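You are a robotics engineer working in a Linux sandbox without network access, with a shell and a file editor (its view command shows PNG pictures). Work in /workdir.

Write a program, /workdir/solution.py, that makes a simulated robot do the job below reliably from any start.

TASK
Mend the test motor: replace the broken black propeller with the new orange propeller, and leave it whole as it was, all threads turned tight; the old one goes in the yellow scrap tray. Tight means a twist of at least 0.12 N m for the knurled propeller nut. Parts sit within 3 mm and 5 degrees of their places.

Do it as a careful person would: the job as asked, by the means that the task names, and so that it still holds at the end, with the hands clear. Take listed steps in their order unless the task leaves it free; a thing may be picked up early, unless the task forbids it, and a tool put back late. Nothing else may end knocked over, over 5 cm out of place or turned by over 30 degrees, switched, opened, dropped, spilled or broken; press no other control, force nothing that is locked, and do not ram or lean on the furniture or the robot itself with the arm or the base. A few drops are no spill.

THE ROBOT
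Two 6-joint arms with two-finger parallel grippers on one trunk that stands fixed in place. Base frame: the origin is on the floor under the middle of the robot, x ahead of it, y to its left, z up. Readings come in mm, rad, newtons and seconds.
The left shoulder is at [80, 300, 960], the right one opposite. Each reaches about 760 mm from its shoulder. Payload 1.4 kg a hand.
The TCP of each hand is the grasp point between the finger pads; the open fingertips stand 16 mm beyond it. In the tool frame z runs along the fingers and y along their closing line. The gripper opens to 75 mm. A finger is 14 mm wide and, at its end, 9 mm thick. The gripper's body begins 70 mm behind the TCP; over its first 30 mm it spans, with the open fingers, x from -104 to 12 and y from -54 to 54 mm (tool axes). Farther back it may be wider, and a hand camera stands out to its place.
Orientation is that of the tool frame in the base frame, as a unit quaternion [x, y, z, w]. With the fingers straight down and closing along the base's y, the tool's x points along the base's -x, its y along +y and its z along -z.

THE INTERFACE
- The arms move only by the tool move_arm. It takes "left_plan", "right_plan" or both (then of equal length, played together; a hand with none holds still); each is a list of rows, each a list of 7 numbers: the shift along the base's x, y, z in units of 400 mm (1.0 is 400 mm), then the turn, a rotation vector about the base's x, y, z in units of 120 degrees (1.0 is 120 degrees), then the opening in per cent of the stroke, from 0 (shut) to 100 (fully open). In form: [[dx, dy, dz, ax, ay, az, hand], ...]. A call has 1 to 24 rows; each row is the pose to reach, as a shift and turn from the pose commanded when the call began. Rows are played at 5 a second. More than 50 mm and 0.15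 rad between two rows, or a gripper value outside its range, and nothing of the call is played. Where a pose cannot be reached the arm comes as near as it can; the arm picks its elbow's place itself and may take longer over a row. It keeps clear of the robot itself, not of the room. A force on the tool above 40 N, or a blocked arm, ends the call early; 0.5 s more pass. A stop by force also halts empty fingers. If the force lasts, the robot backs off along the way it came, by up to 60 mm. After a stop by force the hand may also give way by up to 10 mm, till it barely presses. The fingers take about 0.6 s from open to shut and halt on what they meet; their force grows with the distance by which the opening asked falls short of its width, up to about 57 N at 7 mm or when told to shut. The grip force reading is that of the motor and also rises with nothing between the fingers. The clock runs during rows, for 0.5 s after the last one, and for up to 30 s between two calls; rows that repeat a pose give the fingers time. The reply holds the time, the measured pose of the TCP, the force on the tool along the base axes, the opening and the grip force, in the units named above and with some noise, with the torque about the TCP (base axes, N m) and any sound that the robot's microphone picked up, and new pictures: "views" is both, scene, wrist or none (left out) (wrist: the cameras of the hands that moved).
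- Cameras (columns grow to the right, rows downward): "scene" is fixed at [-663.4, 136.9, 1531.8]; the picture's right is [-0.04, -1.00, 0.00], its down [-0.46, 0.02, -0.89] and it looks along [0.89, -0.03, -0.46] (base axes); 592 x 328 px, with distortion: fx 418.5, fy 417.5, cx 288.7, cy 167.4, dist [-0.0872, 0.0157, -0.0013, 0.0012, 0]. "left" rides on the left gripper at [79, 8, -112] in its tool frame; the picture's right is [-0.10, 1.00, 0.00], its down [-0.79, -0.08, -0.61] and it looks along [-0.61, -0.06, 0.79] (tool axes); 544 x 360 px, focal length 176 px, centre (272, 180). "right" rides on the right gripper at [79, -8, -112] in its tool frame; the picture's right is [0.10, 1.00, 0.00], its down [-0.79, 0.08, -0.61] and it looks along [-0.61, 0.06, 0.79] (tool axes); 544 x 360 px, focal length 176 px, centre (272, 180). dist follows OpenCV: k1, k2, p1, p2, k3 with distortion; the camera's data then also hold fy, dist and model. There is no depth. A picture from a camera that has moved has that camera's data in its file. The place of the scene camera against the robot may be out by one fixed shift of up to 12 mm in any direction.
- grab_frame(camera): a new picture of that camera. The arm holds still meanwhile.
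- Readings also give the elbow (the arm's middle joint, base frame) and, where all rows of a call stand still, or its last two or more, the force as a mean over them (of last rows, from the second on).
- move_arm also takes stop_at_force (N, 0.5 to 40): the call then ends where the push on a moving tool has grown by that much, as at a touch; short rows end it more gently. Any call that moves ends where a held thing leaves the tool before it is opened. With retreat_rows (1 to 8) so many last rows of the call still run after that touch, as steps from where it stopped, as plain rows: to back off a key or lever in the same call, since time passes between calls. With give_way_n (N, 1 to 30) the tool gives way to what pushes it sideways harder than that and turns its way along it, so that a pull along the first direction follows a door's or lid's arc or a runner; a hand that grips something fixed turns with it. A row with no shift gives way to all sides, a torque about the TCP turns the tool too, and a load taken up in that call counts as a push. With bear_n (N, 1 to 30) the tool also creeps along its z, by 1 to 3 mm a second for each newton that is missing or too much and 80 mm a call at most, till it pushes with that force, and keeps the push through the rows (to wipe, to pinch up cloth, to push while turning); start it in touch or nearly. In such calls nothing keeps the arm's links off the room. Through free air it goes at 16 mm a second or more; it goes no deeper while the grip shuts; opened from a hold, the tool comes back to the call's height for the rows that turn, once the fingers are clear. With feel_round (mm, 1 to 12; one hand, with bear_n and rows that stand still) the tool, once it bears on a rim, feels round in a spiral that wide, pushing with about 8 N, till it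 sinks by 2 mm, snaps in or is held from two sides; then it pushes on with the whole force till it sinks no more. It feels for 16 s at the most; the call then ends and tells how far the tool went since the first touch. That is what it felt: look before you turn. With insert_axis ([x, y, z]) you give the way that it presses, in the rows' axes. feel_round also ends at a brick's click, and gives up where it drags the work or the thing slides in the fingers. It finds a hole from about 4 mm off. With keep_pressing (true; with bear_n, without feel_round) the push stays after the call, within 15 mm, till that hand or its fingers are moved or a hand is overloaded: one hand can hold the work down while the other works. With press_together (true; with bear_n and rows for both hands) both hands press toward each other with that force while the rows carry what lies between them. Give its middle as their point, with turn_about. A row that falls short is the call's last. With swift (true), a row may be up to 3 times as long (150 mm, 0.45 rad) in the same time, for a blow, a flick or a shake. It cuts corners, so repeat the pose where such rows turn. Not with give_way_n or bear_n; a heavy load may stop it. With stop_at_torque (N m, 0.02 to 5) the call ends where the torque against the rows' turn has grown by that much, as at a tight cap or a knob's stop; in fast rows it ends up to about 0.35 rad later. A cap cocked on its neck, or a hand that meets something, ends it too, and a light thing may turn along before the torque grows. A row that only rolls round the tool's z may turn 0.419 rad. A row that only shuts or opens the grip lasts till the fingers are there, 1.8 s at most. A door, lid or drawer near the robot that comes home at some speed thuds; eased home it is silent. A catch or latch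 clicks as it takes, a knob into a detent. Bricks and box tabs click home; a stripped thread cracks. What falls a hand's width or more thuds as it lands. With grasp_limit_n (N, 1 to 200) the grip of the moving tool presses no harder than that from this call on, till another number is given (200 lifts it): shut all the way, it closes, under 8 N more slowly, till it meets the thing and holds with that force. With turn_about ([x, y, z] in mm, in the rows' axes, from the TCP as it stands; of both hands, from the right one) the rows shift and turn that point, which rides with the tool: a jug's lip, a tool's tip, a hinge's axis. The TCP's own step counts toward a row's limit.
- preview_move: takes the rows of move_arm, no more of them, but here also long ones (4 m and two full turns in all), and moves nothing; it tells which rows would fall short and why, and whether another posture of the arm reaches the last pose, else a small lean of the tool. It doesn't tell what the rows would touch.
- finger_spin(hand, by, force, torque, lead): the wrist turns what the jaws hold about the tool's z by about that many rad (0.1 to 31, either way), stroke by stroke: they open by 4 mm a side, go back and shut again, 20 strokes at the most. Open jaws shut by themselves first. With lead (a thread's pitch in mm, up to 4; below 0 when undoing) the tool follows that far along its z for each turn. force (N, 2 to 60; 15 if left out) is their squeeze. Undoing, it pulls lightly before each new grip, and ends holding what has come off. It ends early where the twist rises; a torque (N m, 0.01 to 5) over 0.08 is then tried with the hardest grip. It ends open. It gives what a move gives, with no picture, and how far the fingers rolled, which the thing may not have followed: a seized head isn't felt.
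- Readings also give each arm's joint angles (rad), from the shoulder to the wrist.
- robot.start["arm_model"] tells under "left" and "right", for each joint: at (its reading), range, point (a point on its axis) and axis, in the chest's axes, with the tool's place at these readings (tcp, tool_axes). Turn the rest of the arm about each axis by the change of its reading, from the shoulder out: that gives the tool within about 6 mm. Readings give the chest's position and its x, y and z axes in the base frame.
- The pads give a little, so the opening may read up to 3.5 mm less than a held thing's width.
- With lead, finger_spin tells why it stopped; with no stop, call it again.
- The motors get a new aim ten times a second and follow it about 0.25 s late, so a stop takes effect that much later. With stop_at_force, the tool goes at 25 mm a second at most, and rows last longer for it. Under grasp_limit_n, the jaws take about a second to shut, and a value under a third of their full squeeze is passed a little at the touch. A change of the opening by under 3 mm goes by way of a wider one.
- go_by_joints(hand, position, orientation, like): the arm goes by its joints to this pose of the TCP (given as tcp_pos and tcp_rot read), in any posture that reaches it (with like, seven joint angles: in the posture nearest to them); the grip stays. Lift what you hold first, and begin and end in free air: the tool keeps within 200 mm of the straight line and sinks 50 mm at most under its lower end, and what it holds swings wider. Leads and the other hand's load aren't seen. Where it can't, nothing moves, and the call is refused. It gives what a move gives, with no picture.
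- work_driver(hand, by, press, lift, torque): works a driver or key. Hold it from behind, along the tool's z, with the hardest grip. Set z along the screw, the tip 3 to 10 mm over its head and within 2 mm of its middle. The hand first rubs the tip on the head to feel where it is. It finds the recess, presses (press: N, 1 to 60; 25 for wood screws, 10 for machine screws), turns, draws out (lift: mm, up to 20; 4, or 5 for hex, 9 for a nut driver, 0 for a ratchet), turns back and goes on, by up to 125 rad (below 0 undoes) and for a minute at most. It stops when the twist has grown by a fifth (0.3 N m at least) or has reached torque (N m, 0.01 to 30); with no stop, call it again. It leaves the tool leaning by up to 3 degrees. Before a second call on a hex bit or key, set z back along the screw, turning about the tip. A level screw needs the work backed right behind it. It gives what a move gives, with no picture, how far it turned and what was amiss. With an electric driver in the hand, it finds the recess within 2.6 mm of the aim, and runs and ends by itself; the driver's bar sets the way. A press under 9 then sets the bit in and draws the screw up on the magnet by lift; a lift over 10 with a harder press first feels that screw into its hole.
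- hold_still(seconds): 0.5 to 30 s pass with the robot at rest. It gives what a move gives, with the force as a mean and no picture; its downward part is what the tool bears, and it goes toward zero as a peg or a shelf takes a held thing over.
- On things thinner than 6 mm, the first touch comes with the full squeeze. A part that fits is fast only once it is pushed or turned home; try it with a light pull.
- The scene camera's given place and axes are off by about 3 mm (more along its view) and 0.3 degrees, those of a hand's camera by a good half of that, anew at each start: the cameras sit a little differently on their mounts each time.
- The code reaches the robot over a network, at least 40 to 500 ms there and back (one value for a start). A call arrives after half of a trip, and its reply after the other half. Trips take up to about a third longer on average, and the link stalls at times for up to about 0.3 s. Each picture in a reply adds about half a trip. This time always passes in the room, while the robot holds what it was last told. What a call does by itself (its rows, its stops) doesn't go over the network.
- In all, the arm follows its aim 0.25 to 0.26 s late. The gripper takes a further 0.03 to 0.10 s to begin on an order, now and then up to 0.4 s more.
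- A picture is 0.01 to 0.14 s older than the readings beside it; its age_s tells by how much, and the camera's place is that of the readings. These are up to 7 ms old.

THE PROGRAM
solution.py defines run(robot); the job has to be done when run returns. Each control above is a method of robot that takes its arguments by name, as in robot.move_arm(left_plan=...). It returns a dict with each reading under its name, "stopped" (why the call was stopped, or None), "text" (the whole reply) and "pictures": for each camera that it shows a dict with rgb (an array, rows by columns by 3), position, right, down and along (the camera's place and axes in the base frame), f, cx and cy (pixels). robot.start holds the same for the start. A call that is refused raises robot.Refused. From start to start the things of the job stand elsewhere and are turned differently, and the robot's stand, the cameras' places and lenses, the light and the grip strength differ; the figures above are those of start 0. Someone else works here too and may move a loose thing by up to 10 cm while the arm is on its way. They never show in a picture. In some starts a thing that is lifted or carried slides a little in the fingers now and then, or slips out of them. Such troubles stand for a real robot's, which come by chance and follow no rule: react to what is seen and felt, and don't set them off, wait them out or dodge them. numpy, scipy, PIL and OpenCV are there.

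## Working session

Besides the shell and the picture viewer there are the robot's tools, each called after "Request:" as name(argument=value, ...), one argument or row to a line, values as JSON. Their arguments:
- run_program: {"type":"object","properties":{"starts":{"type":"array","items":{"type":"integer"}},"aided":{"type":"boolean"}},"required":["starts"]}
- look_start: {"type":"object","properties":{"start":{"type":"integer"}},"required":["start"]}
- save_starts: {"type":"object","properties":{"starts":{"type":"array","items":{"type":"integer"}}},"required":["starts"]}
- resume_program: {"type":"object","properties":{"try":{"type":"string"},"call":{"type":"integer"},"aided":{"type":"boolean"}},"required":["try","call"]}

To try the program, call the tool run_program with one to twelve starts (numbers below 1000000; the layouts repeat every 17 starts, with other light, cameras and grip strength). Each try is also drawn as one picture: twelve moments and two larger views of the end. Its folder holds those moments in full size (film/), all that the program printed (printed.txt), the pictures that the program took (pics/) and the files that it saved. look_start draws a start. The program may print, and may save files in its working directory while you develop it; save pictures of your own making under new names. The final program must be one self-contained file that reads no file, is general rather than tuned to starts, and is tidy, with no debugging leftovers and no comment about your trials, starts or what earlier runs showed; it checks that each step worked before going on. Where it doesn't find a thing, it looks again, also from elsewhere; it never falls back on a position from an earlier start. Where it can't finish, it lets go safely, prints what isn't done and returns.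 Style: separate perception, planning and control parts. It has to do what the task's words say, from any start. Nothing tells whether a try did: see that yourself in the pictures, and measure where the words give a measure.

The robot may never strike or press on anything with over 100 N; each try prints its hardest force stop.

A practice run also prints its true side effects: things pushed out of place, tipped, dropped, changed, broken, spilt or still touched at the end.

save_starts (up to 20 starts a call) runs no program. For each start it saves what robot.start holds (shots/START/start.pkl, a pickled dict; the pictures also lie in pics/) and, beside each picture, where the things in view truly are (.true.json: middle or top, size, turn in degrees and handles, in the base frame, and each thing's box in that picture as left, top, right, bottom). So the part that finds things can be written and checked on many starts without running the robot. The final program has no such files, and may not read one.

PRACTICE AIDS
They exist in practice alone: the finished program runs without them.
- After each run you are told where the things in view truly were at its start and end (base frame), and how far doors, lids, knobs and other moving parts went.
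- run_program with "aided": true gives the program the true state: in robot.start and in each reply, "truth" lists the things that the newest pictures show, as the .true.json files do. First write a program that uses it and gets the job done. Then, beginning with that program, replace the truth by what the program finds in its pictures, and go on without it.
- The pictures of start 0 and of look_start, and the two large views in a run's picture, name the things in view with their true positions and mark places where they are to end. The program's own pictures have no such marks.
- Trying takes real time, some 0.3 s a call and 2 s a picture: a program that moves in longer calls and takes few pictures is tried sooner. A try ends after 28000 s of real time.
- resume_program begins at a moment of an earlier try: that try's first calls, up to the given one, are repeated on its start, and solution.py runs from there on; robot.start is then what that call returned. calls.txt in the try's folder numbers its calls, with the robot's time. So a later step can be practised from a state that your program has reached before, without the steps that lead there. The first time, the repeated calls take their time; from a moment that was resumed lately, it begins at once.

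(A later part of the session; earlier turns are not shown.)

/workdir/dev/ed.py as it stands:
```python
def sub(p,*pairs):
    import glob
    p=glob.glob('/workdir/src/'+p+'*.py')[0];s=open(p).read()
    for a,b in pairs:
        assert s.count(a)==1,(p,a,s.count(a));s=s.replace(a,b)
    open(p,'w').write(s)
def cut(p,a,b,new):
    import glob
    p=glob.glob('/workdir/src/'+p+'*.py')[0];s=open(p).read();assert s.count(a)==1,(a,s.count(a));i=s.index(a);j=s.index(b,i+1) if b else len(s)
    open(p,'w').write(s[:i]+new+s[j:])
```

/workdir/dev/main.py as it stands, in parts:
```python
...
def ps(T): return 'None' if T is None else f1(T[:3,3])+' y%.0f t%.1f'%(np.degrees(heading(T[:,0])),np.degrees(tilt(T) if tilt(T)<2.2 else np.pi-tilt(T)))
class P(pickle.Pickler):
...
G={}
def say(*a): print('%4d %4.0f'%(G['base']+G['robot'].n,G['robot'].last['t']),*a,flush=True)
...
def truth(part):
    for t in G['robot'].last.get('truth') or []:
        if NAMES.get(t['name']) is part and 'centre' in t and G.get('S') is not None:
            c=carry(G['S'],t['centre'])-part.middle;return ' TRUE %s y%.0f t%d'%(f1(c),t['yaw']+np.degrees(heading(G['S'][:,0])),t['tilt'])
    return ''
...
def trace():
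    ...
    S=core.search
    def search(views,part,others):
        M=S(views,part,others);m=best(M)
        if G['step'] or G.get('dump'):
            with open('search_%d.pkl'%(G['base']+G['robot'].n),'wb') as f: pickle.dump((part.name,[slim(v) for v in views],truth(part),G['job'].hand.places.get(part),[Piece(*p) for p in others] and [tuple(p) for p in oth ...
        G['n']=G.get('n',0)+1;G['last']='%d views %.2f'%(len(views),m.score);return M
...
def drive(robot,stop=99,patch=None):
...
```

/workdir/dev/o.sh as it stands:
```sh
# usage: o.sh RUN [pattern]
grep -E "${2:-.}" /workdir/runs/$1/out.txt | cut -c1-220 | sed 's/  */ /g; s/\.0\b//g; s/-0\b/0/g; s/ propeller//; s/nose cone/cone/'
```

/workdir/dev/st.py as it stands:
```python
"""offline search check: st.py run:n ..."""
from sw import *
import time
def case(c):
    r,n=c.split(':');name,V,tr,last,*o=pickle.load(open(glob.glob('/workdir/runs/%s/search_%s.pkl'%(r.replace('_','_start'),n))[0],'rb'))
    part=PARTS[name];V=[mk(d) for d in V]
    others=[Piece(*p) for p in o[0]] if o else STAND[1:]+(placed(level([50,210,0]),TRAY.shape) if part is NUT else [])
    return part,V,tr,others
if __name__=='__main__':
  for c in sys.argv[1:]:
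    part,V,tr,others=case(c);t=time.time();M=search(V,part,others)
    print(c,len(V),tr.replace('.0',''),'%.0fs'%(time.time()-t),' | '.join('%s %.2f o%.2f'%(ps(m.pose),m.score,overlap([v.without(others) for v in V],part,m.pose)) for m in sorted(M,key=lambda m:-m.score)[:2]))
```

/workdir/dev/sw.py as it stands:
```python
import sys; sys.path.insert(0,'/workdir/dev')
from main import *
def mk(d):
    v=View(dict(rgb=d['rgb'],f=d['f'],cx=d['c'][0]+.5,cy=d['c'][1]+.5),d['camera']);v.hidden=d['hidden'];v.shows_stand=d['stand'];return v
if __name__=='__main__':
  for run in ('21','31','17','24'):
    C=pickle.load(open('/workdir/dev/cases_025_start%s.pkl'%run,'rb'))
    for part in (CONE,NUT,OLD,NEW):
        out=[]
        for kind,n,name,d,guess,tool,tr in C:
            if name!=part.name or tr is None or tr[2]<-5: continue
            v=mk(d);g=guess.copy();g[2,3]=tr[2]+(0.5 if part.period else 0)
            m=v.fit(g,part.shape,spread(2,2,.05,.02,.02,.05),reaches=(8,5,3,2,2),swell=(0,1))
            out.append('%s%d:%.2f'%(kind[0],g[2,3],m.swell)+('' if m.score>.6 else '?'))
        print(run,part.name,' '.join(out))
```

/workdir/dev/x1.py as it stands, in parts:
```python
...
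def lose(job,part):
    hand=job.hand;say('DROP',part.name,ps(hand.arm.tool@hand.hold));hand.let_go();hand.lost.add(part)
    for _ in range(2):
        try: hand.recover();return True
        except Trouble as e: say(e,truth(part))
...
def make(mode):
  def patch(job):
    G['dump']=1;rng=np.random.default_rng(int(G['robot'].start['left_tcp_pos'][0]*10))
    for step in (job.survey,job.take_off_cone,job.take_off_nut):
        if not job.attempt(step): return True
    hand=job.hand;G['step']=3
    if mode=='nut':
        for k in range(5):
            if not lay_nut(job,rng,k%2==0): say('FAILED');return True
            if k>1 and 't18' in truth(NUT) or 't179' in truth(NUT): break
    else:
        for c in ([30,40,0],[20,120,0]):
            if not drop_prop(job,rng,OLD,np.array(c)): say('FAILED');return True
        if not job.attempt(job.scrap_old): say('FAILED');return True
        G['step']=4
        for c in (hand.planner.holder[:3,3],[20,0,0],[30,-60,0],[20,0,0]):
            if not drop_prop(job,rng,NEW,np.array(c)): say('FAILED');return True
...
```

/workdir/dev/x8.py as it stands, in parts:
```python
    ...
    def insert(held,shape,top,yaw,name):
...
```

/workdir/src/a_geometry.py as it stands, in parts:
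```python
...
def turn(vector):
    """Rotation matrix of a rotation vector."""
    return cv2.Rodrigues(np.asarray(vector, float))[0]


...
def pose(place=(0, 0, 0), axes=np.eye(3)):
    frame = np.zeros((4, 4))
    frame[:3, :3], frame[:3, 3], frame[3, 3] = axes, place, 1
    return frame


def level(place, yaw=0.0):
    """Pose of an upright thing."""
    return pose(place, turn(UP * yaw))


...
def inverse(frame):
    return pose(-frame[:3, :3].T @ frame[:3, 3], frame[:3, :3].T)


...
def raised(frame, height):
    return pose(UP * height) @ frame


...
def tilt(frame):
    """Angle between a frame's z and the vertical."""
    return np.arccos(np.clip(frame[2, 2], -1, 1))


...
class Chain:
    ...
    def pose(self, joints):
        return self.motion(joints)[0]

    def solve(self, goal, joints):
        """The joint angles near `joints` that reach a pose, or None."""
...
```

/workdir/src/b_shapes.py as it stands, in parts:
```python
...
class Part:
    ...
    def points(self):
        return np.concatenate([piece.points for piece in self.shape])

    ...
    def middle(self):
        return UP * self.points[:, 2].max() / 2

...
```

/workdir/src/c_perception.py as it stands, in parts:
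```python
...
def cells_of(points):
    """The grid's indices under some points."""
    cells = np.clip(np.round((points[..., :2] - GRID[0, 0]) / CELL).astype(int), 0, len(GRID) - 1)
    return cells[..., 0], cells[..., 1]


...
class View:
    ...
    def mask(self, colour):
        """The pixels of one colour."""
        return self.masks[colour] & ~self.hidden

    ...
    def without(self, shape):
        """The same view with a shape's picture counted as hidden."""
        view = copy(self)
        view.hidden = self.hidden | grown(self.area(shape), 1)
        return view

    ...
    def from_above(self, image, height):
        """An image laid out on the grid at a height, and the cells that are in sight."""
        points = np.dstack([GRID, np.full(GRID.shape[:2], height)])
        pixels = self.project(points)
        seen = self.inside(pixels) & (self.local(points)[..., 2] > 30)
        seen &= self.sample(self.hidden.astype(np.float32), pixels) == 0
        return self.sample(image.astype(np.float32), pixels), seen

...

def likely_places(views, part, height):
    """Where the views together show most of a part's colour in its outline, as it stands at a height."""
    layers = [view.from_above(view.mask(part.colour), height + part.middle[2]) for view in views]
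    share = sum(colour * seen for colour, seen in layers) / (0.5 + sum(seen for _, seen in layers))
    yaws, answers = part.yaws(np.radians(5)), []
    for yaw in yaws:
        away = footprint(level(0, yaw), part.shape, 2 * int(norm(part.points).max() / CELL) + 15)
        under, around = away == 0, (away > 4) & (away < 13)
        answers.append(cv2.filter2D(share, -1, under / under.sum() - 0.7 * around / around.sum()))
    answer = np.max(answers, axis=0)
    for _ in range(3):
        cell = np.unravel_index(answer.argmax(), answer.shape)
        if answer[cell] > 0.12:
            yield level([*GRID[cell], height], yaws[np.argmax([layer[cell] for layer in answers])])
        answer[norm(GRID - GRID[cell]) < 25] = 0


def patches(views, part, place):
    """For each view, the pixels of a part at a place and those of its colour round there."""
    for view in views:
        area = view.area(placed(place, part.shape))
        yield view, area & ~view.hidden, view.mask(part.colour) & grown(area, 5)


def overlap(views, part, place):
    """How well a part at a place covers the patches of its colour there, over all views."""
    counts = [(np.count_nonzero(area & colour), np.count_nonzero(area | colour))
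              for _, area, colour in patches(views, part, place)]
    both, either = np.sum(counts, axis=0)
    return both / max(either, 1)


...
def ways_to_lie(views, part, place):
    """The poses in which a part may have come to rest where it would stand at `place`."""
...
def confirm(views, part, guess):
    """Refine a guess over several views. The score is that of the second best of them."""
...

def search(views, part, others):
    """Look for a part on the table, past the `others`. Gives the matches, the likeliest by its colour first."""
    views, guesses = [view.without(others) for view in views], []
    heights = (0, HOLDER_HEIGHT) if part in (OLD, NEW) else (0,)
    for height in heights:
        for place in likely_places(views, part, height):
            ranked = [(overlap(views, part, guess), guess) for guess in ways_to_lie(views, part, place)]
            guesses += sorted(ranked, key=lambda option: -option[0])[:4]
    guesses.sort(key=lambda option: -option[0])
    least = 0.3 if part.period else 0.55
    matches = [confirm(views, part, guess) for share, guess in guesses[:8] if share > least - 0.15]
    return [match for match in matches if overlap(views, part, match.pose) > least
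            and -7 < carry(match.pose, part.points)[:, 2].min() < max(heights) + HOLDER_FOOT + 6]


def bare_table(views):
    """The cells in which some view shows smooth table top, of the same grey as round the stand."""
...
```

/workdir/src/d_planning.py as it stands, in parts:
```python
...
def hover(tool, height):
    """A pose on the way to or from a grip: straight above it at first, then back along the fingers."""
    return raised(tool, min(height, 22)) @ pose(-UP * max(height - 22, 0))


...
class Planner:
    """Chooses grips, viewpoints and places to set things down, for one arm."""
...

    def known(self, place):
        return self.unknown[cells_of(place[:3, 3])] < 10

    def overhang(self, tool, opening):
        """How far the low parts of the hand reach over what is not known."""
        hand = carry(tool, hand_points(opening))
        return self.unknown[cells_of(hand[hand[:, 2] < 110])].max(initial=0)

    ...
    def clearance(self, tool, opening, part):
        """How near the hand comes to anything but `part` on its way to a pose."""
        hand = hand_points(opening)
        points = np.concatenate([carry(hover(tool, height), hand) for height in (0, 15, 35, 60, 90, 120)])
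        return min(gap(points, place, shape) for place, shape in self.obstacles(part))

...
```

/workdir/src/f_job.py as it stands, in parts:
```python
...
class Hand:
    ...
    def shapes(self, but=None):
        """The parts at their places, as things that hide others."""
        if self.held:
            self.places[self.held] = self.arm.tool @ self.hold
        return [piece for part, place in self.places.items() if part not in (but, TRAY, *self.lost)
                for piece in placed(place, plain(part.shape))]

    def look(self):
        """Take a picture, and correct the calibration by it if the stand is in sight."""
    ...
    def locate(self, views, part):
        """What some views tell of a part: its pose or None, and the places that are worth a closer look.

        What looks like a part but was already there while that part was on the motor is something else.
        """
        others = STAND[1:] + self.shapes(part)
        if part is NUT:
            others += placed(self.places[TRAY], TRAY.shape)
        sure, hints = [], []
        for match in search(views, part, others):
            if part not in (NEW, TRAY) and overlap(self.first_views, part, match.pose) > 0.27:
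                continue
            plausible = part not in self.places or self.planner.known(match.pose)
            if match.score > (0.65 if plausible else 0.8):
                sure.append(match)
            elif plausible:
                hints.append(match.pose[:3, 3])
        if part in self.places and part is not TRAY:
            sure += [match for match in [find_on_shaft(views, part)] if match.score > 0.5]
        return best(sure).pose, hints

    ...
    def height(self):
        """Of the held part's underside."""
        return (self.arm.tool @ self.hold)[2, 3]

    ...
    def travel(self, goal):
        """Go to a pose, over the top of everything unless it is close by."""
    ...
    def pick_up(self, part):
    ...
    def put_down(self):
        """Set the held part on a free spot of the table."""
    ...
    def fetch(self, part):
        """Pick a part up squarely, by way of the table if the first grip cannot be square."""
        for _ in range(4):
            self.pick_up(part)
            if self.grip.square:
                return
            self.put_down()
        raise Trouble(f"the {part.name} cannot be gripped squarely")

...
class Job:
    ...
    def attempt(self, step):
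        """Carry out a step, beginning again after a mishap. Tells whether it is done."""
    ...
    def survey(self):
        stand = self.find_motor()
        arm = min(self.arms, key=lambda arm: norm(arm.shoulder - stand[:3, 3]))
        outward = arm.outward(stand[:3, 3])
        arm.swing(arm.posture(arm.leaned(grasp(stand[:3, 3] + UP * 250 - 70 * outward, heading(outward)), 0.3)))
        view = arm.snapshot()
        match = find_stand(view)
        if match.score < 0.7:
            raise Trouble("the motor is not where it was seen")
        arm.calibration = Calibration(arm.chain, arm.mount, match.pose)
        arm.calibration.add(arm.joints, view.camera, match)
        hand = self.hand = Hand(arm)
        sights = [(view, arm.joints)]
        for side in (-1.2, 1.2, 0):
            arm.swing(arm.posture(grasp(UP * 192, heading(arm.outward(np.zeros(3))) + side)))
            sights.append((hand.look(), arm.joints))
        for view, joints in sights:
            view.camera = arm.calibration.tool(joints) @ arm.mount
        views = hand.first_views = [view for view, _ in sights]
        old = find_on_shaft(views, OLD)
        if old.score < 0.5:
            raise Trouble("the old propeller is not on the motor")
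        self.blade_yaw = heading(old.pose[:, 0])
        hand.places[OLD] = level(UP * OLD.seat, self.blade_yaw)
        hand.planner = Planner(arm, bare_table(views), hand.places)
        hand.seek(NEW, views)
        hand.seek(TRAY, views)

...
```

View /workdir/dev/m.png

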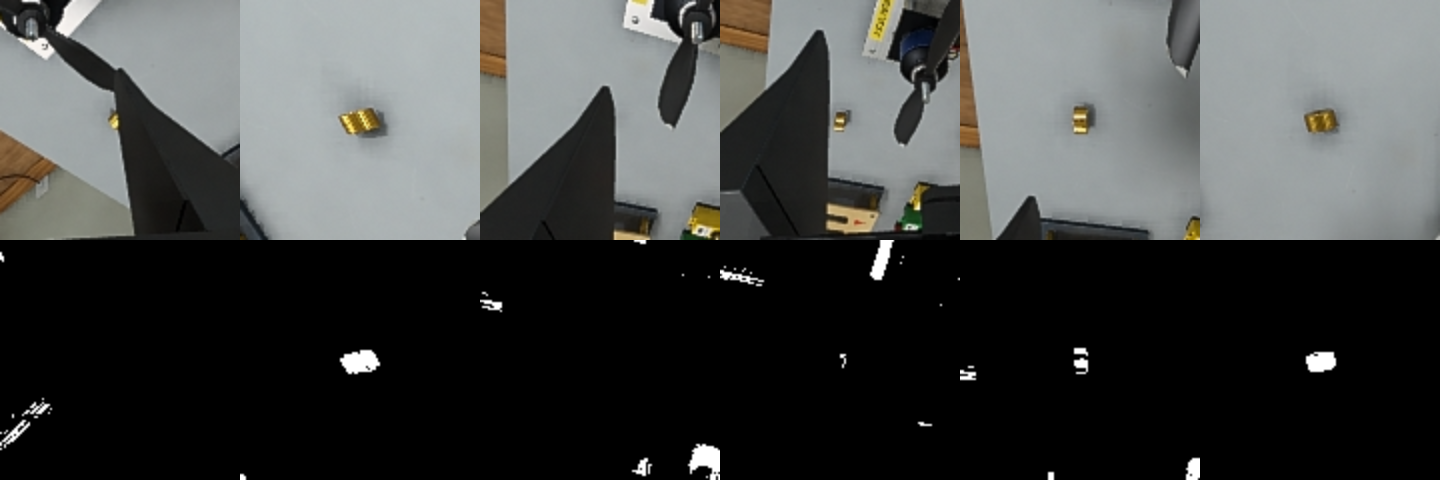

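```bash
cd /workdir/dev; cat > p10.py <<'E'
from st import *
for c in sys.argv[1:]:
    part,V,tr,others=case(c);V=[v.without(others) for v in V];print(c,len(others))
    for pl in likely_places(V,part,0):
        r=sorted([(overlap(V,part,g),ps(g)) for g in ways_to_lie(V,part,pl)])[-1];print('  ',ps(pl),r)
    pl=level([-53,-166,0]);g=max(ways_to_lie(V,part,pl),key=lambda g:overlap(V,part,g));m=confirm(V,part,g);print('   true',overlap(V,part,g),ps(m.pose),m.score,overlap(V,part,m.pose))
E
python p10.py 034_85:207 034_85:211
```

```text
034_85:207 24
   [98.0 -280.0 0.0] y0 t0.0 (np.float64(0.4322120285423038), '[103.7 -288.1 0.0] y0 t0.0')
   [278.0 -90.0 0.0] y0 t0.0 (np.float64(0.3781818181818182), '[276.8 -82.8 11.5] y-80 t90.0')
   [122.0 -288.0 0.0] y0 t0.0 (np.float64(0.441025641025641), '[118.1 -283.2 23.5] y-140 t90.0')
   true 0.7617021276595745 [-46.7 -165.4 12.4] y94 t88.3 0.0 0.743801652892562
034_85:211 24
   [98.0 -282.0 0.0] y0 t0.0 (np.float64(0.4649390243902439), '[102.6 -288.4 0.0] y0 t0.0')
   [278.0 -86.0 0.0] y0 t0.0 (np.float64(0.3492753623188406), '[276.5 -81.4 11.5] y-80 t90.0')
   [124.0 -286.0 0.0] y0 t0.0 (np.float64(0.42022116903633494), '[115.1 -284.4 23.5] y180 t90.0')
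   true 0.6819047619047619 [-47.2 -165.6 12.2] y-82 t88.9 0.88 0.667910447761194
```

```bash
cd /workdir/dev; cat > e7.py <<'E'
from ed import *
cut('c','def likely_places','    yaws, answers','''def colour_map(views, colour, height):
    """For each cell at a height, the share of the views that show a colour there."""
    layers = [view.from_above(view.mask(colour), height) for view in views]
    return sum(shown * seen for shown, seen in layers) / (0.5 + sum(seen for _, seen in layers))


def likely_places(views, earlier, part, height):
    """Where the views show more of a part's colour than the `earlier` ones, in its outline as it stands at a height."""
    share, former = (colour_map(group, part.colour, height + part.middle[2]) for group in (views, earlier))
    share = np.maximum(share - 1.5 * former, 0)
''')
sub('c',("    for _ in range(3):\n        cell","    for _ in range(4):\n        cell"),
('''def search(views, part, others):
    """Look for a part on the table, past the `others`. Gives the matches, the likeliest by its colour first."""
''','''def search(views, earlier, part, others):
    """Look for a part on the table, past the `others`. Gives the matches, the likeliest by its colour first.

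    What looks like it but already shows in the `earlier` views is something else.
    """
'''),
("likely_places(views, part, height):\n            ranked","likely_places(views, earlier, part, height):\n            ranked"),
("if overlap(views, part, match.pose) > least\n","if overlap(views, part, match.pose) > least and overlap(earlier, part, match.pose) < 0.27\n"),
('''    counts = [(np.count_nonzero(area & colour), np.count_nonzero(area | colour))
              for _, area, colour in patches(views, part, place)]
    both, either = np.sum(counts, axis=0)
    return both / max(either, 1)''','''    both, either = 0, 1
    for _, area, colour in patches(views, part, place):
        both, either = both + np.count_nonzero(area & colour), either + np.count_nonzero(area | colour)
    return both / either'''),
("    return [match for match in matches if overlap","    return [match for match in matches\n            if overlap"))
sub('f',('''worth a closer look.

        What looks like a part but was already there while that part was on the motor is something else.
        """''','''worth a closer look."""'''),
('''        for match in search(views, part, others):
            if part not in (NEW, TRAY) and overlap(self.first_views, part, match.pose) > 0.27:
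                continue
''','''        for match in search(views, [] if part in (NEW, TRAY) else self.first_views, part, others):
'''))
E
python e7.py; sed -i 's/def search(views,part,others):/def search(views,earlier,part,others):/; s/M=S(views,part,others)/M=S(views,earlier,part,others)/; s/if G\[.step.\] or G.get(.dump.):/if True:/' main.py; cat > st3.py <<'E'
from st import *
for c in sys.argv[1:]:
    part,V,tr,others=case(c);t=time.time();r=c.split(':')[0]
    try: F=case(r+':14')[1]
    except Exception: F=[]
    if part is NUT and len(others)>12 and len(others[-1].points)==120: others=others[:-2]
    M=search(V,F if part is not NEW else [],part,others)
    print(c,len(V),len(F),tr.replace('.0',''),'%.0fs'%(time.time()-t),' | '.join('%s %.2f o%.2f'%(ps(m.pose),m.score,overlap([v.without(others) for v in V],part,m.pose)) for m in sorted(M,key=lambda m:-m.score)[:1]))
E
python st3.py 034_85:203 034_85:207 034_85:211 039_108:184 034_85:245 035_102:185 035_88:209 035_88:392 038_90:253 038_10:206 038_87:210 038_15:216 038_15:285 038_87:512
```

```text
034_85:203 2 4  TRUE [-53 -166.2 5] y-83 t90 2s [-46.8 -165.1 12.9] y-86 t88.2 0.00 o0.78
034_85:207 4 4  TRUE [-53 -166.2 5] y-83 t90 2s [-47.0 -165.0 12.5] y99 t89.6 0.00 o0.73
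034_85:211 6 4  TRUE [-53 -166.2 5] y-83 t90 5s [-47.2 -165.6 12.2] y98 t89.1 0.88 o0.67
039_108:184 6 0  7s [52.2 -39.1 11.5] y-3 t1.2 0.76 o0.74
034_85:245 2 4  TRUE [-96.2 -80.6 0] y-142 t180 3s [-95.9 -81.9 -0.3] y2 t0.7 0.80 o0.78
035_102:185 2 4  TRUE [-79.2 86.3 0] y-203 t0 3s [-77.7 85.6 -0.7] y0 t0.9 0.86 o0.86
035_88:209 2 4  TRUE [99 -118 0] y174 t0 3s [99.3 -118.6 1.7] y3 t0.1 1.00 o0.83
035_88:392 3 4  TRUE [108 -192 0] y6 t0 3s [108.9 -192.6 0.7] y2 t0.5 0.86 o0.78
038_90:253 6 4  TRUE [54 219 27.5] y59 t158 15s [61.1 226.8 28.3] y-121 t24.7 0.89 o0.71
038_10:206 2 4  TRUE [50 64 5.5] y110 t171 7s [92.0 394.0 26.0] y-90 t0.0 0.00 o0.65
038_87:210 2 4  TRUE [11 82 2.5] y47 t167 8s [17.9 91.1 2.6] y46 t12.7 0.78 o0.71
038_15:216 2 4  TRUE [-80 -33 -0.5] y87 t0 8s [-79.7 -23.8 2.5] y-93 t22.9 0.81 o0.73
038_15:285 2 4  TRUE [23 131 20.5] y62 t23 7s [29.3 139.2 20.9] y62 t21.7 0.69 o0.55
038_87:512 2 4  TRUE [58 -3 3.5] y90 t32 6s [55.1 -2.5 6.5] y91 t30.1 0.96 o0.70
```

```bash
cd /workdir/dev; cat > e8.py <<'E'
from ed import *
sub('c',("share - 1.5 * former","share - former"))
sub('f',("views = hand.first_views = [view for view, _ in sights]","views = [view for view, _ in sights]"),
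('''        hand.planner = Planner(''','''        hand.first_views = [view.without(STAND[1:] + hand.shapes()) for view in views]
        hand.planner = Planner('''))
E
python e8.py; sed -i "s/F=case(r+':14')\[1\]/F=[v.without(case(r+':14')[3]) for v in case(r+':14')[1]]/" st3.py; python st3.py 034_85:203 034_85:211 035_88:392 038_90:253 038_10:206 038_10:214 038_15:285 038_87:244
```

```text
034_85:203 2 4  TRUE [-53 -166.2 5] y-83 t90 2s [-46.8 -165.1 12.9] y-86 t88.2 0.00 o0.78
034_85:211 6 4  TRUE [-53 -166.2 5] y-83 t90 5s [-47.2 -165.6 12.2] y98 t89.1 0.88 o0.67
035_88:392 3 4  TRUE [108 -192 0] y6 t0 4s [108.9 -192.6 0.7] y2 t0.5 0.86 o0.78
038_90:253 6 4  TRUE [54 219 27.5] y59 t158 16s [61.1 226.8 28.3] y-121 t24.7 0.89 o0.71
038_10:206 2 4  TRUE [50 64 5.5] y110 t171 9s [46.5 71.7 4.9] y-71 t12.5 0.92 o0.73
038_10:214 2 4  TRUE [50 64 5.5] y110 t171 9s [46.4 72.1 4.0] y-71 t10.3 0.77 o0.74
038_15:285 2 4  TRUE [23 131 20.5] y62 t23 9s [30.3 139.5 23.8] y-118 t22.8 0.88 o0.61
038_87:244 5 4  TRUE [-22 100 4.5] y3 t96 13s [-212.6 108.3 5.6] y150 t6.9 0.39 o0.43
```

```bash
cd /workdir/dev; cat > p10.py <<'E'
from st import *
for c in sys.argv[1:]:
    part,V,tr,others=case(c);V=[v.without(others) for v in V];r=c.split(':')[0];F=[v.without(case(r+':14')[3]) for v in case(r+':14')[1]];print(c,tr)
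    for h in (0,26):
      for pl in likely_places(V,F,part,h):
        r=sorted([(overlap(V,part,g),ps(g),i,g) for i,g in enumerate(ways_to_lie(V,part,pl))])[::-1][:4];print('  ',ps(pl),' | '.join('%.2f t%.0f s%.2f'%(x[0],np.degrees(tilt(x[3])),confirm(V,part,x[3]).score) for x in r),'f %.2f'%overlap(F,part,r[0][3]))
E
python p10.py 038_87:244
```

```text
038_87:244  TRUE [-22.0 100.0 4.5] y3 t96
   [-258.0 132.0 0.0] y145 t0.0 0.44 t38 s0.00 | 0.44 t35 s0.00 | 0.43 t38 s0.00 | 0.43 t7 s0.35 f 0.00
   [-280.0 148.0 0.0] y-35 t0.0 0.44 t38 s0.00 | 0.44 t35 s0.00 | 0.43 t38 s0.00 | 0.43 t35 s0.00 f 0.02
   [-236.0 118.0 0.0] y145 t0.0 0.42 t17 s0.31 | 0.42 t17 s0.32 | 0.42 t7 s0.38 | 0.41 t7 s0.37 f 0.04
   [-212.0 108.0 0.0] y150 t0.0 0.44 t17 s0.31 | 0.43 t7 s0.39 | 0.43 t17 s0.34 | 0.43 t7 s0.38 f 0.01
   [-240.0 120.0 26.0] y145 t0.0 0.43 t17 s0.32 | 0.43 t17 s0.27 | 0.42 t7 s0.36 | 0.42 t7 s0.38 f 0.04
   [-262.0 134.0 26.0] y-35 t0.0 0.42 t38 s0.00 | 0.42 t17 s0.29 | 0.41 t38 s0.00 | 0.41 t17 s0.27 f 0.00
   [-220.0 102.0 26.0] y140 t0.0 0.39 t17 s0.00 | 0.39 t17 s0.00 | 0.38 t0 s0.00 | 0.38 t7 s0.00 f 0.02
   [-198.0 88.0 26.0] y145 t0.0 0.36 t17 s0.00 | 0.35 t38 s0.00 | 0.35 t38 s0.00 | 0.35 t17 s0.00 f 0.05
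```

```bash
cd /workdir/dev; cat > e9.py <<'E'
from ed import *
sub('c',('''def likely_places(views, earlier, part, height):
    """Where the views show more of a part's colour than the `earlier` ones, in its outline as it stands at a height."""
''','''def likely_places(views, part, height, earlier, odds):
    """Where the views show more of a part's colour than the `earlier` ones, in its outline as it stands at a height."""
'''),
("    answer = np.max(answers, axis=0)\n","    answer = np.max(answers, axis=0) * odds\n"),
("answer[cell] > 0.12","answer[cell] > 0.1"),
("< 25] = 0","< 25 + 0.25 * part.points[:, 0].max()] = 0"),
('''def search(views, earlier, part, others):''','''def search(views, part, others, earlier=(), odds=1.0):'''),
('''    What looks like it but already shows in the `earlier` views is something else.
''','''    What looks like it but already shows in the `earlier` views is something else.
    `odds` tells for each cell how likely the part is to lie there.
'''),
("likely_places(views, earlier, part, height):","likely_places(views, part, height, earlier, odds):"),
("option[0])[:4]","option[0])[:3]"),("guesses[:8]","guesses[:10]"))
sub('f',('''        sure, hints = [], []
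        for match in search(views, [] if part in (NEW, TRAY) else self.first_views, part, others):
            plausible = part not in self.places or self.planner.known(match.pose)
''','''        known = self.planner.unknown < 10 if part in self.places else np.ones(GRID.shape[:2], bool)
        sure, hints = [], []
        for match in search(views, part, others, () if part in (NEW, TRAY) else self.first_views, 0.4 + 0.6 * known):
            plausible = known[cells_of(match.pose[:3, 3])]
'''))
cut('d','    def known(self','    def overhang','')
E
python e9.py; sed -i 's/def search(views,earlier,part,others):/def search(views,part,others,*a):/; s/M=S(views,earlier,part,others)/M=S(views,part,others,*a)/' main.py; cat > st3.py <<'E'
from st import *
for c in sys.argv[1:]:
    part,V,tr,others=case(c);r=c.split(':')[0];odds=1
    try:
        _,F0,_,o0=case(r+':14');F=[v.without(o0) for v in F0]
        odds=0.4+0.6*(Planner(None,bare_table(F0),{TRAY:level([50,210,0]),OLD:level(UP*98,1.57),NEW:level([110,-50,0],1.57)}).unknown<10)
    except IndexError: F=[]
    if part is NUT and len(others)>12 and len(others[-1].points)==120: others=others[:-2]
    t=time.time();M=search(V,part,others,F if part is not NEW else [],odds)
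    print(c,len(V),len(F),tr.replace('.0',''),'%.0fs'%(time.time()-t),' | '.join('%s %.2f o%.2f'%(ps(m.pose),m.score,overlap([v.without(others) for v in V],part,m.pose)) for m in sorted(M,key=lambda m:-m.score)[:1]))
E
python st3.py 034_85:203 038_90:237 038_90:253 038_10:206 038_15:285 038_87:244 038_87:235 038_87:263 038_15:422 038_15:400 2>&1 | tail -12
```

```text
038_90:253 6 4  TRUE [54 219 27.5] y59 t158 18s [60.7 226.4 27.3] y59 t23.5 0.88 o0.69
038_10:206 2 4  TRUE [50 64 5.5] y110 t171 10s [46.5 71.7 6.7] y-71 t12.9 0.93 o0.74
038_15:285 2 4  TRUE [23 131 20.5] y62 t23 9s [29.3 139.2 20.9] y62 t21.7 0.69 o0.55
038_87:244 5 4  TRUE [-22 100 4.5] y3 t96 18s [-11.7 95.2 9.2] y-177 t84.7 1.00 o0.76
Traceback (most recent call last):
  File "/workdir/dev/st3.py", line 3, in <module>
    part,V,tr,others=case(c);r=c.split(':')[0];odds=1
                     ~~~~^^^
  File "/workdir/dev/st.py", line 5, in case
    r,n=c.split(':');name,V,tr,last,*o=pickle.load(open(glob.glob('/workdir/runs/%s/search_%s.pkl'%(r.replace('_','_start'),n))[0],'rb'))
                                                        ~~~~~~~~~~~~~~~~~~~~~~~~~~~~~~~~~~~~~~~~~~~~~~~~~~~~~~~~~~~~~~~~~~~~~~~^^^
IndexError: list index out of range
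```

```bash
cd /workdir/dev; cat > x3.py <<'E'
from x1 import *
def drop(job,rng,part,lo,hi):
    hand=job.hand;P=hand.planner;arm=hand.arm
    if not job.attempt(lambda:hand.fetch(part)): return False
    for _ in range(3000):
        p=pose([rng.uniform(-20,110),rng.uniform(-150,110),rng.uniform(lo,hi)],turn(np.r_[rng.normal(size=2)*0.45,0])@turn(UP*rng.uniform(-3,3)));t=p@inverse(hand.hold)
        if P.room[cells_of(p[:3,3])]>12 and 0.3<tilt(p)<0.8 and P.clearance(t,50,part)>10 and P.overhang(t,50)<10 and arm.solve(hover(t,40),lean=0) is not None and arm.solve(raised(t,182-t[2,3]),lean=0) is not None: break
    try: hand.travel(t)
    except Trouble as e: say(e)
    return lose(job,part)
def patch(job):
    rng=np.random.default_rng(int(G['robot'].start['left_tcp_pos'][0]*10));job.attempt(job.survey);G['step']=1;job.attempt(job.take_off_cone);job.hand.MOST_SEARCHES=30
    for k in range(2):
        if not drop(job,rng,CONE,50,110): say('FAILED');return True
    if not job.attempt(lambda:(job.hand.fetch(CONE),job.hand.put_down())) or not job.attempt(job.take_off_nut): say('FAILED');return True
    G['step']=3
    for k in range(5):
        if not drop(job,rng,NUT,40,100): say('FAILED');return True
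        if tilt(job.hand.places[NUT])>0.5 and not job.attempt(lambda:(job.hand.pick_up(NUT),job.hand.put_down())): say('FAILED');return True
        job.hand.look()
        if truth(NUT).endswith(('t180','t179')): say('FLIPPED');break
E
cat > ../solution.py <<'E'
import sys; sys.path.insert(0,'/workdir/dev')
from x3 import *
def run(robot): drive(robot,patch=patch)
E
```

```text
(no output)
```

Request:
run_program(
  starts=[7,12,16],
  aided=true,
)

```text
start 7: the program ran to its end; ended at 981 s after 415 calls; force stops 0; side effects: none; picture: runs/040_start7/film.png
truly, at the start (base frame, mm): orange propeller middle [483.0, -231.0, 771.0], turned -99.0 degrees; red nose cone middle [400.0, -110.0, 871.0], turned -90.0 degrees; broken black propeller middle [400.0, -100.0, 843.0], turned -90.0 degrees; scrap tray top [450.0, 100.0, 744.0], turned -90.0 degrees; propeller holder middle [483.0, -231.0, 759.0], turned -99.0 degrees; green servo middle [505.0, -450.0, 763.0], turned -88.0 degrees; white servo horn middle [590.0, -395.0, 757.0], turned -90.0 degrees; yellow scrap tray middle [450.0, 100.0, 755.0], turned -90.0 degrees; plywood deck middle [375.0, -520.0, 781.0], turned -90.0 degrees; red servo middle [505.0, -510.0, 763.0], turned -86.0 degrees; horn holder middle [590.0, -450.0, 748.0], turned -90.0 degrees; white servo horn middle [590.0, -505.0, 757.0], turned -90.0 degrees; black clamp strap middle [545.0, -610.0, 747.0], turned -87.0 degrees; radio deck leaflet middle [734.0, -520.0, 873.0], turned -90.0 degrees; propeller leaflet middle [709.0, -52.0, 873.0], turned -88.0 degrees; grey receiver middle [410.0, -695.0, 752.0], turned -94.0 degrees
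truly, at the end (base frame, mm): orange propeller middle [483.0, -231.0, 771.0], turned -99.0 degrees; knurled propeller nut middle [391.0, -203.0, 746.0], turned 71.0 degrees; red nose cone middle [371.0, -247.0, 761.0], turned 130.0 degrees; broken black propeller middle [400.0, -101.0, 843.0], turned -90.0 degrees; scrap tray top [450.0, 100.0, 744.0], turned -90.0 degrees; propeller holder middle [483.0, -231.0, 759.0], turned -99.0 degrees; yellow servo middle [505.0, -390.0, 763.0], turned -93.0 degrees; yellow scrap tray middle [450.0, 100.0, 755.0], turned -90.0 degrees; green servo middle [505.0, -450.0, 763.0], turned -88.0 degrees; white servo horn middle [590.0, -395.0, 757.0], turned -90.0 degrees; white servo horn middle [590.0, -450.0, 757.0], turned -90.0 degrees; propeller leaflet middle [709.0, -52.0, 873.0], turned -88.0 degrees; plywood deck middle [375.0, -520.0, 781.0], turned -90.0 degrees; horn holder middle [590.0, -450.0, 748.0], turned -90.0 degrees; red servo middle [505.0, -510.0, 763.0], turned -86.0 degrees; white servo horn middle [590.0, -505.0, 757.0], turned -90.0 degrees

start 12: the program ran to its end; ended at 1521 s after 581 calls; force stops 2, the hardest at 40 N; side effects: scrap tray was pushed out of place; scrap tray is still touched; picture: runs/040_start12/film.png
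truly, at the start (base frame, mm): orange propeller middle [491.0, 88.0, 771.0], turned -19.0 degrees; red nose cone middle [361.0, 134.0, 871.0], turned -45.0 degrees; broken black propeller middle [354.0, 141.0, 843.0], turned -45.0 degrees; scrap tray top [247.0, 318.0, 744.0], turned -45.0 degrees; propeller leaflet middle [536.0, 402.0, 873.0], turned -43.0 degrees; yellow scrap tray middle [247.0, 318.0, 755.0], turned -45.0 degrees; propeller holder middle [491.0, 88.0, 759.0], turned -19.0 degrees; plywood deck middle [633.0, -173.0, 781.0], turned -45.0 degrees; blue radio battery middle [732.0, -322.0, 752.0], turned -40.0 degrees; yellow servo middle [633.0, 11.0, 763.0], turned -48.0 degrees; white servo horn middle [696.0, 67.0, 757.0], turned -45.0 degrees; grey receiver middle [781.0, -272.0, 752.0], turned -49.0 degrees; green servo middle [675.0, -32.0, 763.0], turned -43.0 degrees; red servo middle [718.0, -74.0, 763.0], turned -41.0 degrees
truly, at the end (base frame, mm): orange propeller middle [491.0, 88.0, 771.0], turned -19.0 degrees; knurled propeller nut middle [361.0, 134.0, 855.0], turned -45.0 degrees; red nose cone middle [346.0, 247.0, 755.0], turned -162.0 degrees; broken black propeller middle [354.0, 141.0, 843.0], turned -45.0 degrees; scrap tray top [406.0, 295.0, 744.0], turned -113.0 degrees; yellow scrap tray middle [406.0, 295.0, 755.0], turned -113.0 degrees; propeller holder middle [491.0, 88.0, 759.0], turned -19.0 degrees; propeller leaflet middle [562.0, 434.0, 873.0], turned -45.0 degrees; plywood deck middle [633.0, -173.0, 781.0], turned -45.0 degrees; blue radio battery middle [732.0, -322.0, 752.0], turned -40.0 degrees; yellow servo middle [633.0, 11.0, 763.0], turned -48.0 degrees; white servo horn middle [696.0,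 67.0, 757.0], turned -45.0 degrees; green servo middle [675.0, -32.0, 763.0], turned -43.0 degrees; grey receiver middle [781.0, -272.0, 752.0], turned -49.0 degrees; red servo middle [718.0, -74.0, 763.0], turned -41.0 degrees

start 16: the program ran to its end; ended at 1406 s after 549 calls; force stops 0; side effects: none; picture: runs/040_start16/film.png
truly, at the start (base frame, mm): orange propeller middle [544.0, -213.0, 771.0], turned -105.0 degrees; red nose cone middle [450.0, -160.0, 871.0], turned -90.0 degrees; broken black propeller middle [450.0, -150.0, 843.0], turned -90.0 degrees; scrap tray top [500.0, 50.0, 744.0], turned -90.0 degrees; propeller holder middle [544.0, -213.0, 759.0], turned -105.0 degrees; green servo middle [555.0, -500.0, 763.0], turned -88.0 degrees; plywood deck middle [425.0, -570.0, 781.0], turned -90.0 degrees; yellow scrap tray middle [500.0, 50.0, 755.0], turned -90.0 degrees; red servo middle [555.0, -560.0, 763.0], turned -86.0 degrees; horn holder middle [640.0, -500.0, 748.0], turned -90.0 degrees; white servo horn middle [640.0, -555.0, 757.0], turned -90.0 degrees; black clamp strap middle [595.0, -660.0, 747.0], turned -87.0 degrees; propeller leaflet middle [772.0, -85.0, 873.0], turned -92.0 degrees
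truly, at the end (base frame, mm): orange propeller middle [545.0, -213.0, 771.0], turned -113.0 degrees; knurled propeller nut middle [433.0, -232.0, 751.0], turned 152.0 degrees; red nose cone middle [409.0, -301.0, 761.0], turned 151.0 degrees; broken black propeller middle [451.0, -151.0, 843.0], turned -97.0 degrees; scrap tray top [500.0, 50.0, 744.0], turned -90.0 degrees; propeller holder middle [544.0, -213.0, 759.0], turned -105.0 degrees; yellow servo middle [555.0, -440.0, 763.0], turned -93.0 degrees; green servo middle [555.0, -500.0, 763.0], turned -88.0 degrees; yellow scrap tray middle [500.0, 50.0, 755.0], turned -90.0 degrees; plywood deck middle [425.0, -570.0, 781.0], turned -90.0 degrees; propeller leaflet middle [772.0, -85.0, 873.0], turned -92.0 degrees; horn holder middle [640.0, -500.0, 748.0], turned -90.0 degrees; red servo middle [555.0, -560.0, 763.0], turned -86.0 degrees
```

```bash
cd /workdir; for s in 7 12 16; do echo == $s; sh dev/o.sh 040_start$s | grep -E "DROP|FOUND|took|shove|Mishap|FAILED|FLIP|END|seated|SEATED|MISS|Error|nowhere" | tail -n +4 | sed -E 's/\.[0-9]\b//g; s/ views.*//; s/^ *([0-9]+) [0-9]+/\1/' | cut -c1-90 | head -45; done
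```

```text
== 7
50 took cone [-29 -136 20] y160 t0 square op 33
56 DROP cone [62 108 97] y-128 t22
66 FOUND cone [186 116 22] y-47 t108 TRUE [170 102 -6] y86 t109 1 2
81 took cone [175 109 24] y-138 t25 askew op 33
100 FOUND cone [-25 -160 21] y-133 t107 TRUE [-41 -146 -6] y1 t109 1 2
111 took cone [-38 -150 27] y-44 t33 askew op 33
133 FOUND cone [-30 -133 0] y-3 t0 TRUE [-30 -133 0] y43 t0 2 3
144 took cone [-29 -133 20] y131 t0 square op 33
150 DROP cone [53 107 108] y58 t22
161 FOUND cone [106 114 21] y36 t109 TRUE [117 97 -6] y31 t109 1 2
173 took cone [112 103 28] y128 t19 askew op 33
193 FOUND cone [-37 -148 0] y3 t1 TRUE [-38 -147 0] y147 t0 1 2
204 took cone [-39 -148 20] y-172 t0 square op 32
378 took nut [-16 -195 19] y149 t0 square op 22
385 DROP nut [0 -112 80] y106 t22
396 FOUND nut [-9 -93 0] y1 t1 TRUE [-9 -93 0] y71 t0 1 2
397 shove nut None
Mishap: there is no way to get at the nut.
403 FOUND nut [-8 -93 0] y1 t0 TRUE [-9 -93 0] y71 t0 1 2
403 shove nut None
Mishap: there is no way to get at the nut.
409 FOUND nut [-9 -93 0] y4 t0 TRUE [-9 -93 0] y71 t0 1 2
409 shove nut None
Mishap: there is no way to get at the nut.
415 FOUND nut [-9 -93 0] y-2 t1 TRUE [-9 -93 0] y71 t0 1 2
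415 shove nut None
Mishap: there is no way to get at the nut.
415 FAILED
== 12
45 took cone [92 91 20] y128 t0 square op 33
51 DROP cone [62 103 101] y17 t35
61 FOUND cone [100 99 21] y-129 t107 TRUE [83 113 -6] y4 t109 1 2
72 took cone [89 108 26] y141 t25 askew op 34
91 FOUND cone [101 74 20] y-151 t105 TRUE [91 94 -6] y-16 t109 1 2
102 took cone [93 87 25] y120 t25 askew op 33
121 FOUND cone [114 12 19] y-161 t105 TRUE [107 33 -6] y-114 t109 1 2
132 took cone [111 24 26] y110 t26 askew op 33
151 FOUND cone [102 75 20] y-150 t106 TRUE [91 94 -6] y-103 t109 1 2
162 took cone [95 85 26] y120 t26 askew op 33
181 FOUND cone [110 11 19] y-166 t105 TRUE [105 33 -6] y-118 t109 1 2
Mishap: the cone cannot be gripped squarely.
191 took cone [106 25 25] y105 t26 askew op 33
210 FOUND cone [102 74 20] y-152 t105 TRUE [91 94 -6] y-105 t109 1 2
221 took cone [95 85 26] y119 t25 askew op 33
238 FOUND cone [102 75 20] y-151 t105 TRUE [92 95 -6] y-104 t109 1 2
249 took cone [95 86 26] y119 t25 askew op 33
266 FOUND cone [104 73 20] y-150 t106 TRUE [94 94 -6] y-103 t109 1 2
277 took cone [96 86 26] y121 t25 askew op 33
294 FOUND cone [102 75 20] y-151 t106 TRUE [91 96 -6] y-104 t109 1 2
Mishap: the cone cannot be gripped squarely.
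304 took cone [94 88 27] y120 t26 askew op 33
323 FOUND cone [103 12 20] y-171 t105 TRUE [100 33 -6] y-36 t109 1 2
333 took cone [100 27 26] y100 t26 askew op 33
352 FOUND cone [116 133 22] y-110 t109 TRUE [96 142 -6] y-105 t109 1 2
352 shove cone [136 139 21] y90 t0[-43 0 0]
369 FOUND cone [81 133 21] y-93 t109 TRUE [60 136 -6] y-89 t109 1 2
369 shove cone [34 149 20] y150 t0[67 -39 0]
373 MISSES cone [81 133 21] y-93 t109 TRUE [60 136 -6] y-89 t109
380 FOUND cone [81 134 20] y-93 t107 TRUE [60 136 -6] y-89 t109 2 3
380 shove cone [37 149 19] y150 t17[67 -39 0]
384 MISSES cone [81 134 20] y-93 t107 TRUE [60 136 -6] y-89 t109
387 MISSES cone [81 134 20] y-93 t107 TRUE [60 136 -6] y-89 t109
395 shove cone [98 135 19] y-180 t0[-43 0 0]
414 FOUND cone [43 143 22] y-72 t109 TRUE [22 138 -6] y-76 t109 1 2
414 shove cone [65 137 21] y-180 t17[-43 0 0]
433 FOUND cone [7 156 22] y-63 t108 TRUE [-10 147 -6] y-81 t109 1 2
457 took cone [0 152 28] y-153 t0 askew op 35
477 FOUND cone [77 69 22] y-159 t109 TRUE [70 90 -6] y-205 t109 1 2
487 took cone [74 81 28] y111 t26 askew op 36
497 took cone [73 81 29] y111 t14 askew op 36
498 shove cone [43 87 20] y180 t0[78 0 0]
522 FOUND scrap tray [148 85 -4] y111 t1 7 6
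522 shove cone [89 55 20] y120 t0[-21 37 0]
537 shove cone [88 55 20] y-150 t0[-39 67 0]
== 16
48 took cone [-28 -137 21] y165 t0 square op 33
54 DROP cone [-11 -89 87] y163 t38
64 FOUND cone [-68 -34 22] y2 t109 TRUE [-68 -55 -6] y-2 t109 1 2
76 took cone [-69 -49 28] y92 t34 askew op 33
109 FOUND cone [7 -140 0] y-4 t1 TRUE [6 -140 0] y132 t0 6 6
120 took cone [7 -140 19] y90 t0 square op 33
126 DROP cone [20 -145 78] y-8 t26
136 FOUND cone [49 -4 25] y96 t104 TRUE [68 -4 2] y133 t70 1 2
143 MISSES cone [53 -4 25] y92 t104 TRUE [68 -4 2] y133 t70
151 FOUND cone [48 -4 26] y92 t104 TRUE [68 -4 2] y133 t70 2 3
158 MISSES cone [51 -4 26] y90 t103 TRUE [68 -4 2] y133 t70
177 MISSES cone [51 -4 26] y90 t103 TRUE [68 -4 1] y132 t72
181 took cone [63 -4 32] y180 t0 askew op 33
200 FOUND cone [-23 -149 22] y90 t109 TRUE [-3 -149 -6] y44 t109 1 2
210 took cone [-11 -149 28] y-180 t17 askew op 33
242 FOUND cone [1 -142 0] y-4 t1 TRUE [0 -142 0] y-168 t0 6 6
258 took cone [2 -143 18] y179 t1 square op 33
423 took nut [19 -171 18] y130 t0 square op 22
429 DROP nut [13 -123 81] y-87 t25
439 FOUND nut [0 -119 0] y2 t0 TRUE [1 -119 0] y94 t0 1 2
440 shove nut [-11 -98 18] y120 t0[39 -67 0]
445 MISSES nut [0 -119 0] y2 t0 TRUE [1 -119 0] y94 t0
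451 FOUND nut [0 -119 0] y1 t0 TRUE [1 -119 0] y94 t0 2 3
451 shove nut [-11 -99 18] y120 t0[39 -67 0]
456 MISSES nut [0 -119 0] y1 t0 TRUE [1 -119 0] y94 t0
459 MISSES nut [0 -119 0] y1 t0 TRUE [1 -119 0] y94 t0
471 FOUND nut [38 -182 1] y-2 t1 TRUE [38 -182 0] y102 t0 2 3
483 took nut [38 -182 22] y-126 t0 square op 22
489 DROP nut [81 51 79] y69 t22
501 FOUND nut [82 63 0] y-1 t0 TRUE [81 63 0] y117 t0 1 2
515 took nut [83 63 20] y-82 t0 square op 22
522 DROP nut [-17 -133 76] y-118 t24
532 FOUND nut [-12 -66 7] y142 t88 TRUE [-17 -72 5] y152 t90 1 2
532 shove nut None
Mishap: there is no way to get at the nut.
537 FOUND nut [-14 -66 9] y151 t89 TRUE [-17 -72 5] y152 t90 1 2
537 shove nut None
Mishap: there is no way to get at the nut.
543 FOUND nut [-20 -76 9] y-32 t89 TRUE [-17 -72 5] y152 t90 1 2
543 shove nut None
Mishap: there is no way to get at the nut.
549 FOUND nut [-13 -65 7] y149 t89 TRUE [-17 -72 5] y152 t90 1 2
549 shove nut None
Mishap: there is no way to get at the nut.
549 FAILED
```

```bash
cd /workdir; c() { sed -E 's/\.[0-9]\b//g; s/ views.*//; s/^ *([0-9]+) [0-9]+/\1/; s/ d \[[^]]*\]//' | cut -c1-100; }; sh dev/o.sh 040_start7 | awk '$1>=81 && $1<=193' | grep -E "spot|hold" | c; echo; sh dev/o.sh 040_start12 | awk '$1>=72 && $1<=125' | grep -E "spot|hold"| c; echo;  sh dev/o.sh 040_start12 | awk '/^ ?49[0-9] /{f=1} f' | grep -v "no stand" | c | head -24
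```

```text
84 hold [-11 0 8] at [174 110 57] y-48 t107 TRUE [157 93 30] y96 t105
84 spot cone [-25 -162 22] y-135 t108
88 hold [-11 0 8] at [-31 -156 54] y-135 t108 TRUE [-47 -140 27] y7 t106
114 hold [8 0 13] at [-37 -150 61] y-134 t106 TRUE [-52 -136 34] y0 t107
114 spot cone [-31 -142 5] y150 t20
118 hold [8 0 12] at [-36 -151 36] y150 t20 TRUE [-33 -146 35] y43 t21
147 hold [0 0 20] at [-32 -133 42] y-2 t0 TRUE [-32 -133 42] y43 t0
176 hold [9 0 10] at [102 105 57] y35 t108 TRUE [113 89 30] y29 t108
176 spot cone [-35 -146 10] y137 t36
180 hold [9 0 9] at [-41 -155 39] y137 t36 TRUE [-34 -146 35] y149 t36

75 hold [-10 0 11] at [93 105 63] y-129 t107 TRUE [75 120 37] y5 t109
75 spot cone [102 74 22] y-150 t108
79 hold [-10 0 12] at [99 79 56] y-150 t108 TRUE [89 100 30] y-17 t110
105 hold [-11 0 12] at [96 81 62] y-150 t105 TRUE [85 102 37] y-17 t109
105 spot cone [109 12 22] y-164 t108
109 hold [-11 0 12] at [107 18 56] y-164 t109 TRUE [102 40 29] y-83 t111

491 sees cone [77 69 21] y-159 t109 TRUE [70 90 -6] y-205 t109
494 sees cone [77 69 21] y-159 t109 TRUE [70 90 -6] y-205 t109
497 took cone [73 81 29] y111 t14 askew op 36
498 shove cone [43 87 20] y180 t0[78 0 0]
522 FOUND scrap tray [148 85 -4] y111 t1 7 6
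522 shove cone [89 55 20] y120 t0[-21 37 0]
526 sees cone [76 70 21] y-159 t109 TRUE [69 90 -6] y-203 t109
529 sees cone [76 69 21] y-160 t109 TRUE [69 90 -6] y-203 t109
536 settle False 6
537 shove cone [88 55 20] y-150 t0[-39 67 0]
542 sees cone [76 71 21] y-160 t109 TRUE [69 90 -6] y-205 t109
545 sees cone [76 71 21] y-160 t109 TRUE [69 90 -6] y-205 t109
552 settle False 6
553 shove cone [70 124 19] y90 t17[0 -43 0]
558 MISSES cone [76 71 21] y-160 t109 TRUE [69 90 -6] y-206 t109
Mishap: the arm was stopped (stopped in row 2 (left hand): the force on the tool passed its limit at
560 shove cone [70 124 19] y90 t17[0 -43 0]
563 MISSES cone [76 71 21] y-160 t109 TRUE [69 90 -6] y-207 t109
572 FOUND cone [75 69 21] y-162 t107 TRUE [69 90 -6] y-207 t109 3 4
572 shove cone [69 123 21] y90 t17[0 -43 0]
576 MISSES cone [75 69 21] y-162 t107 TRUE [69 90 -6] y-207 t109
579 MISSES cone [75 69 21] y-162 t107 TRUE [69 90 -6] y-207 t109
Mishap: the arm was stopped (stopped in row 2 (left hand): the force on the tool passed its limit at
581 FAILED
```

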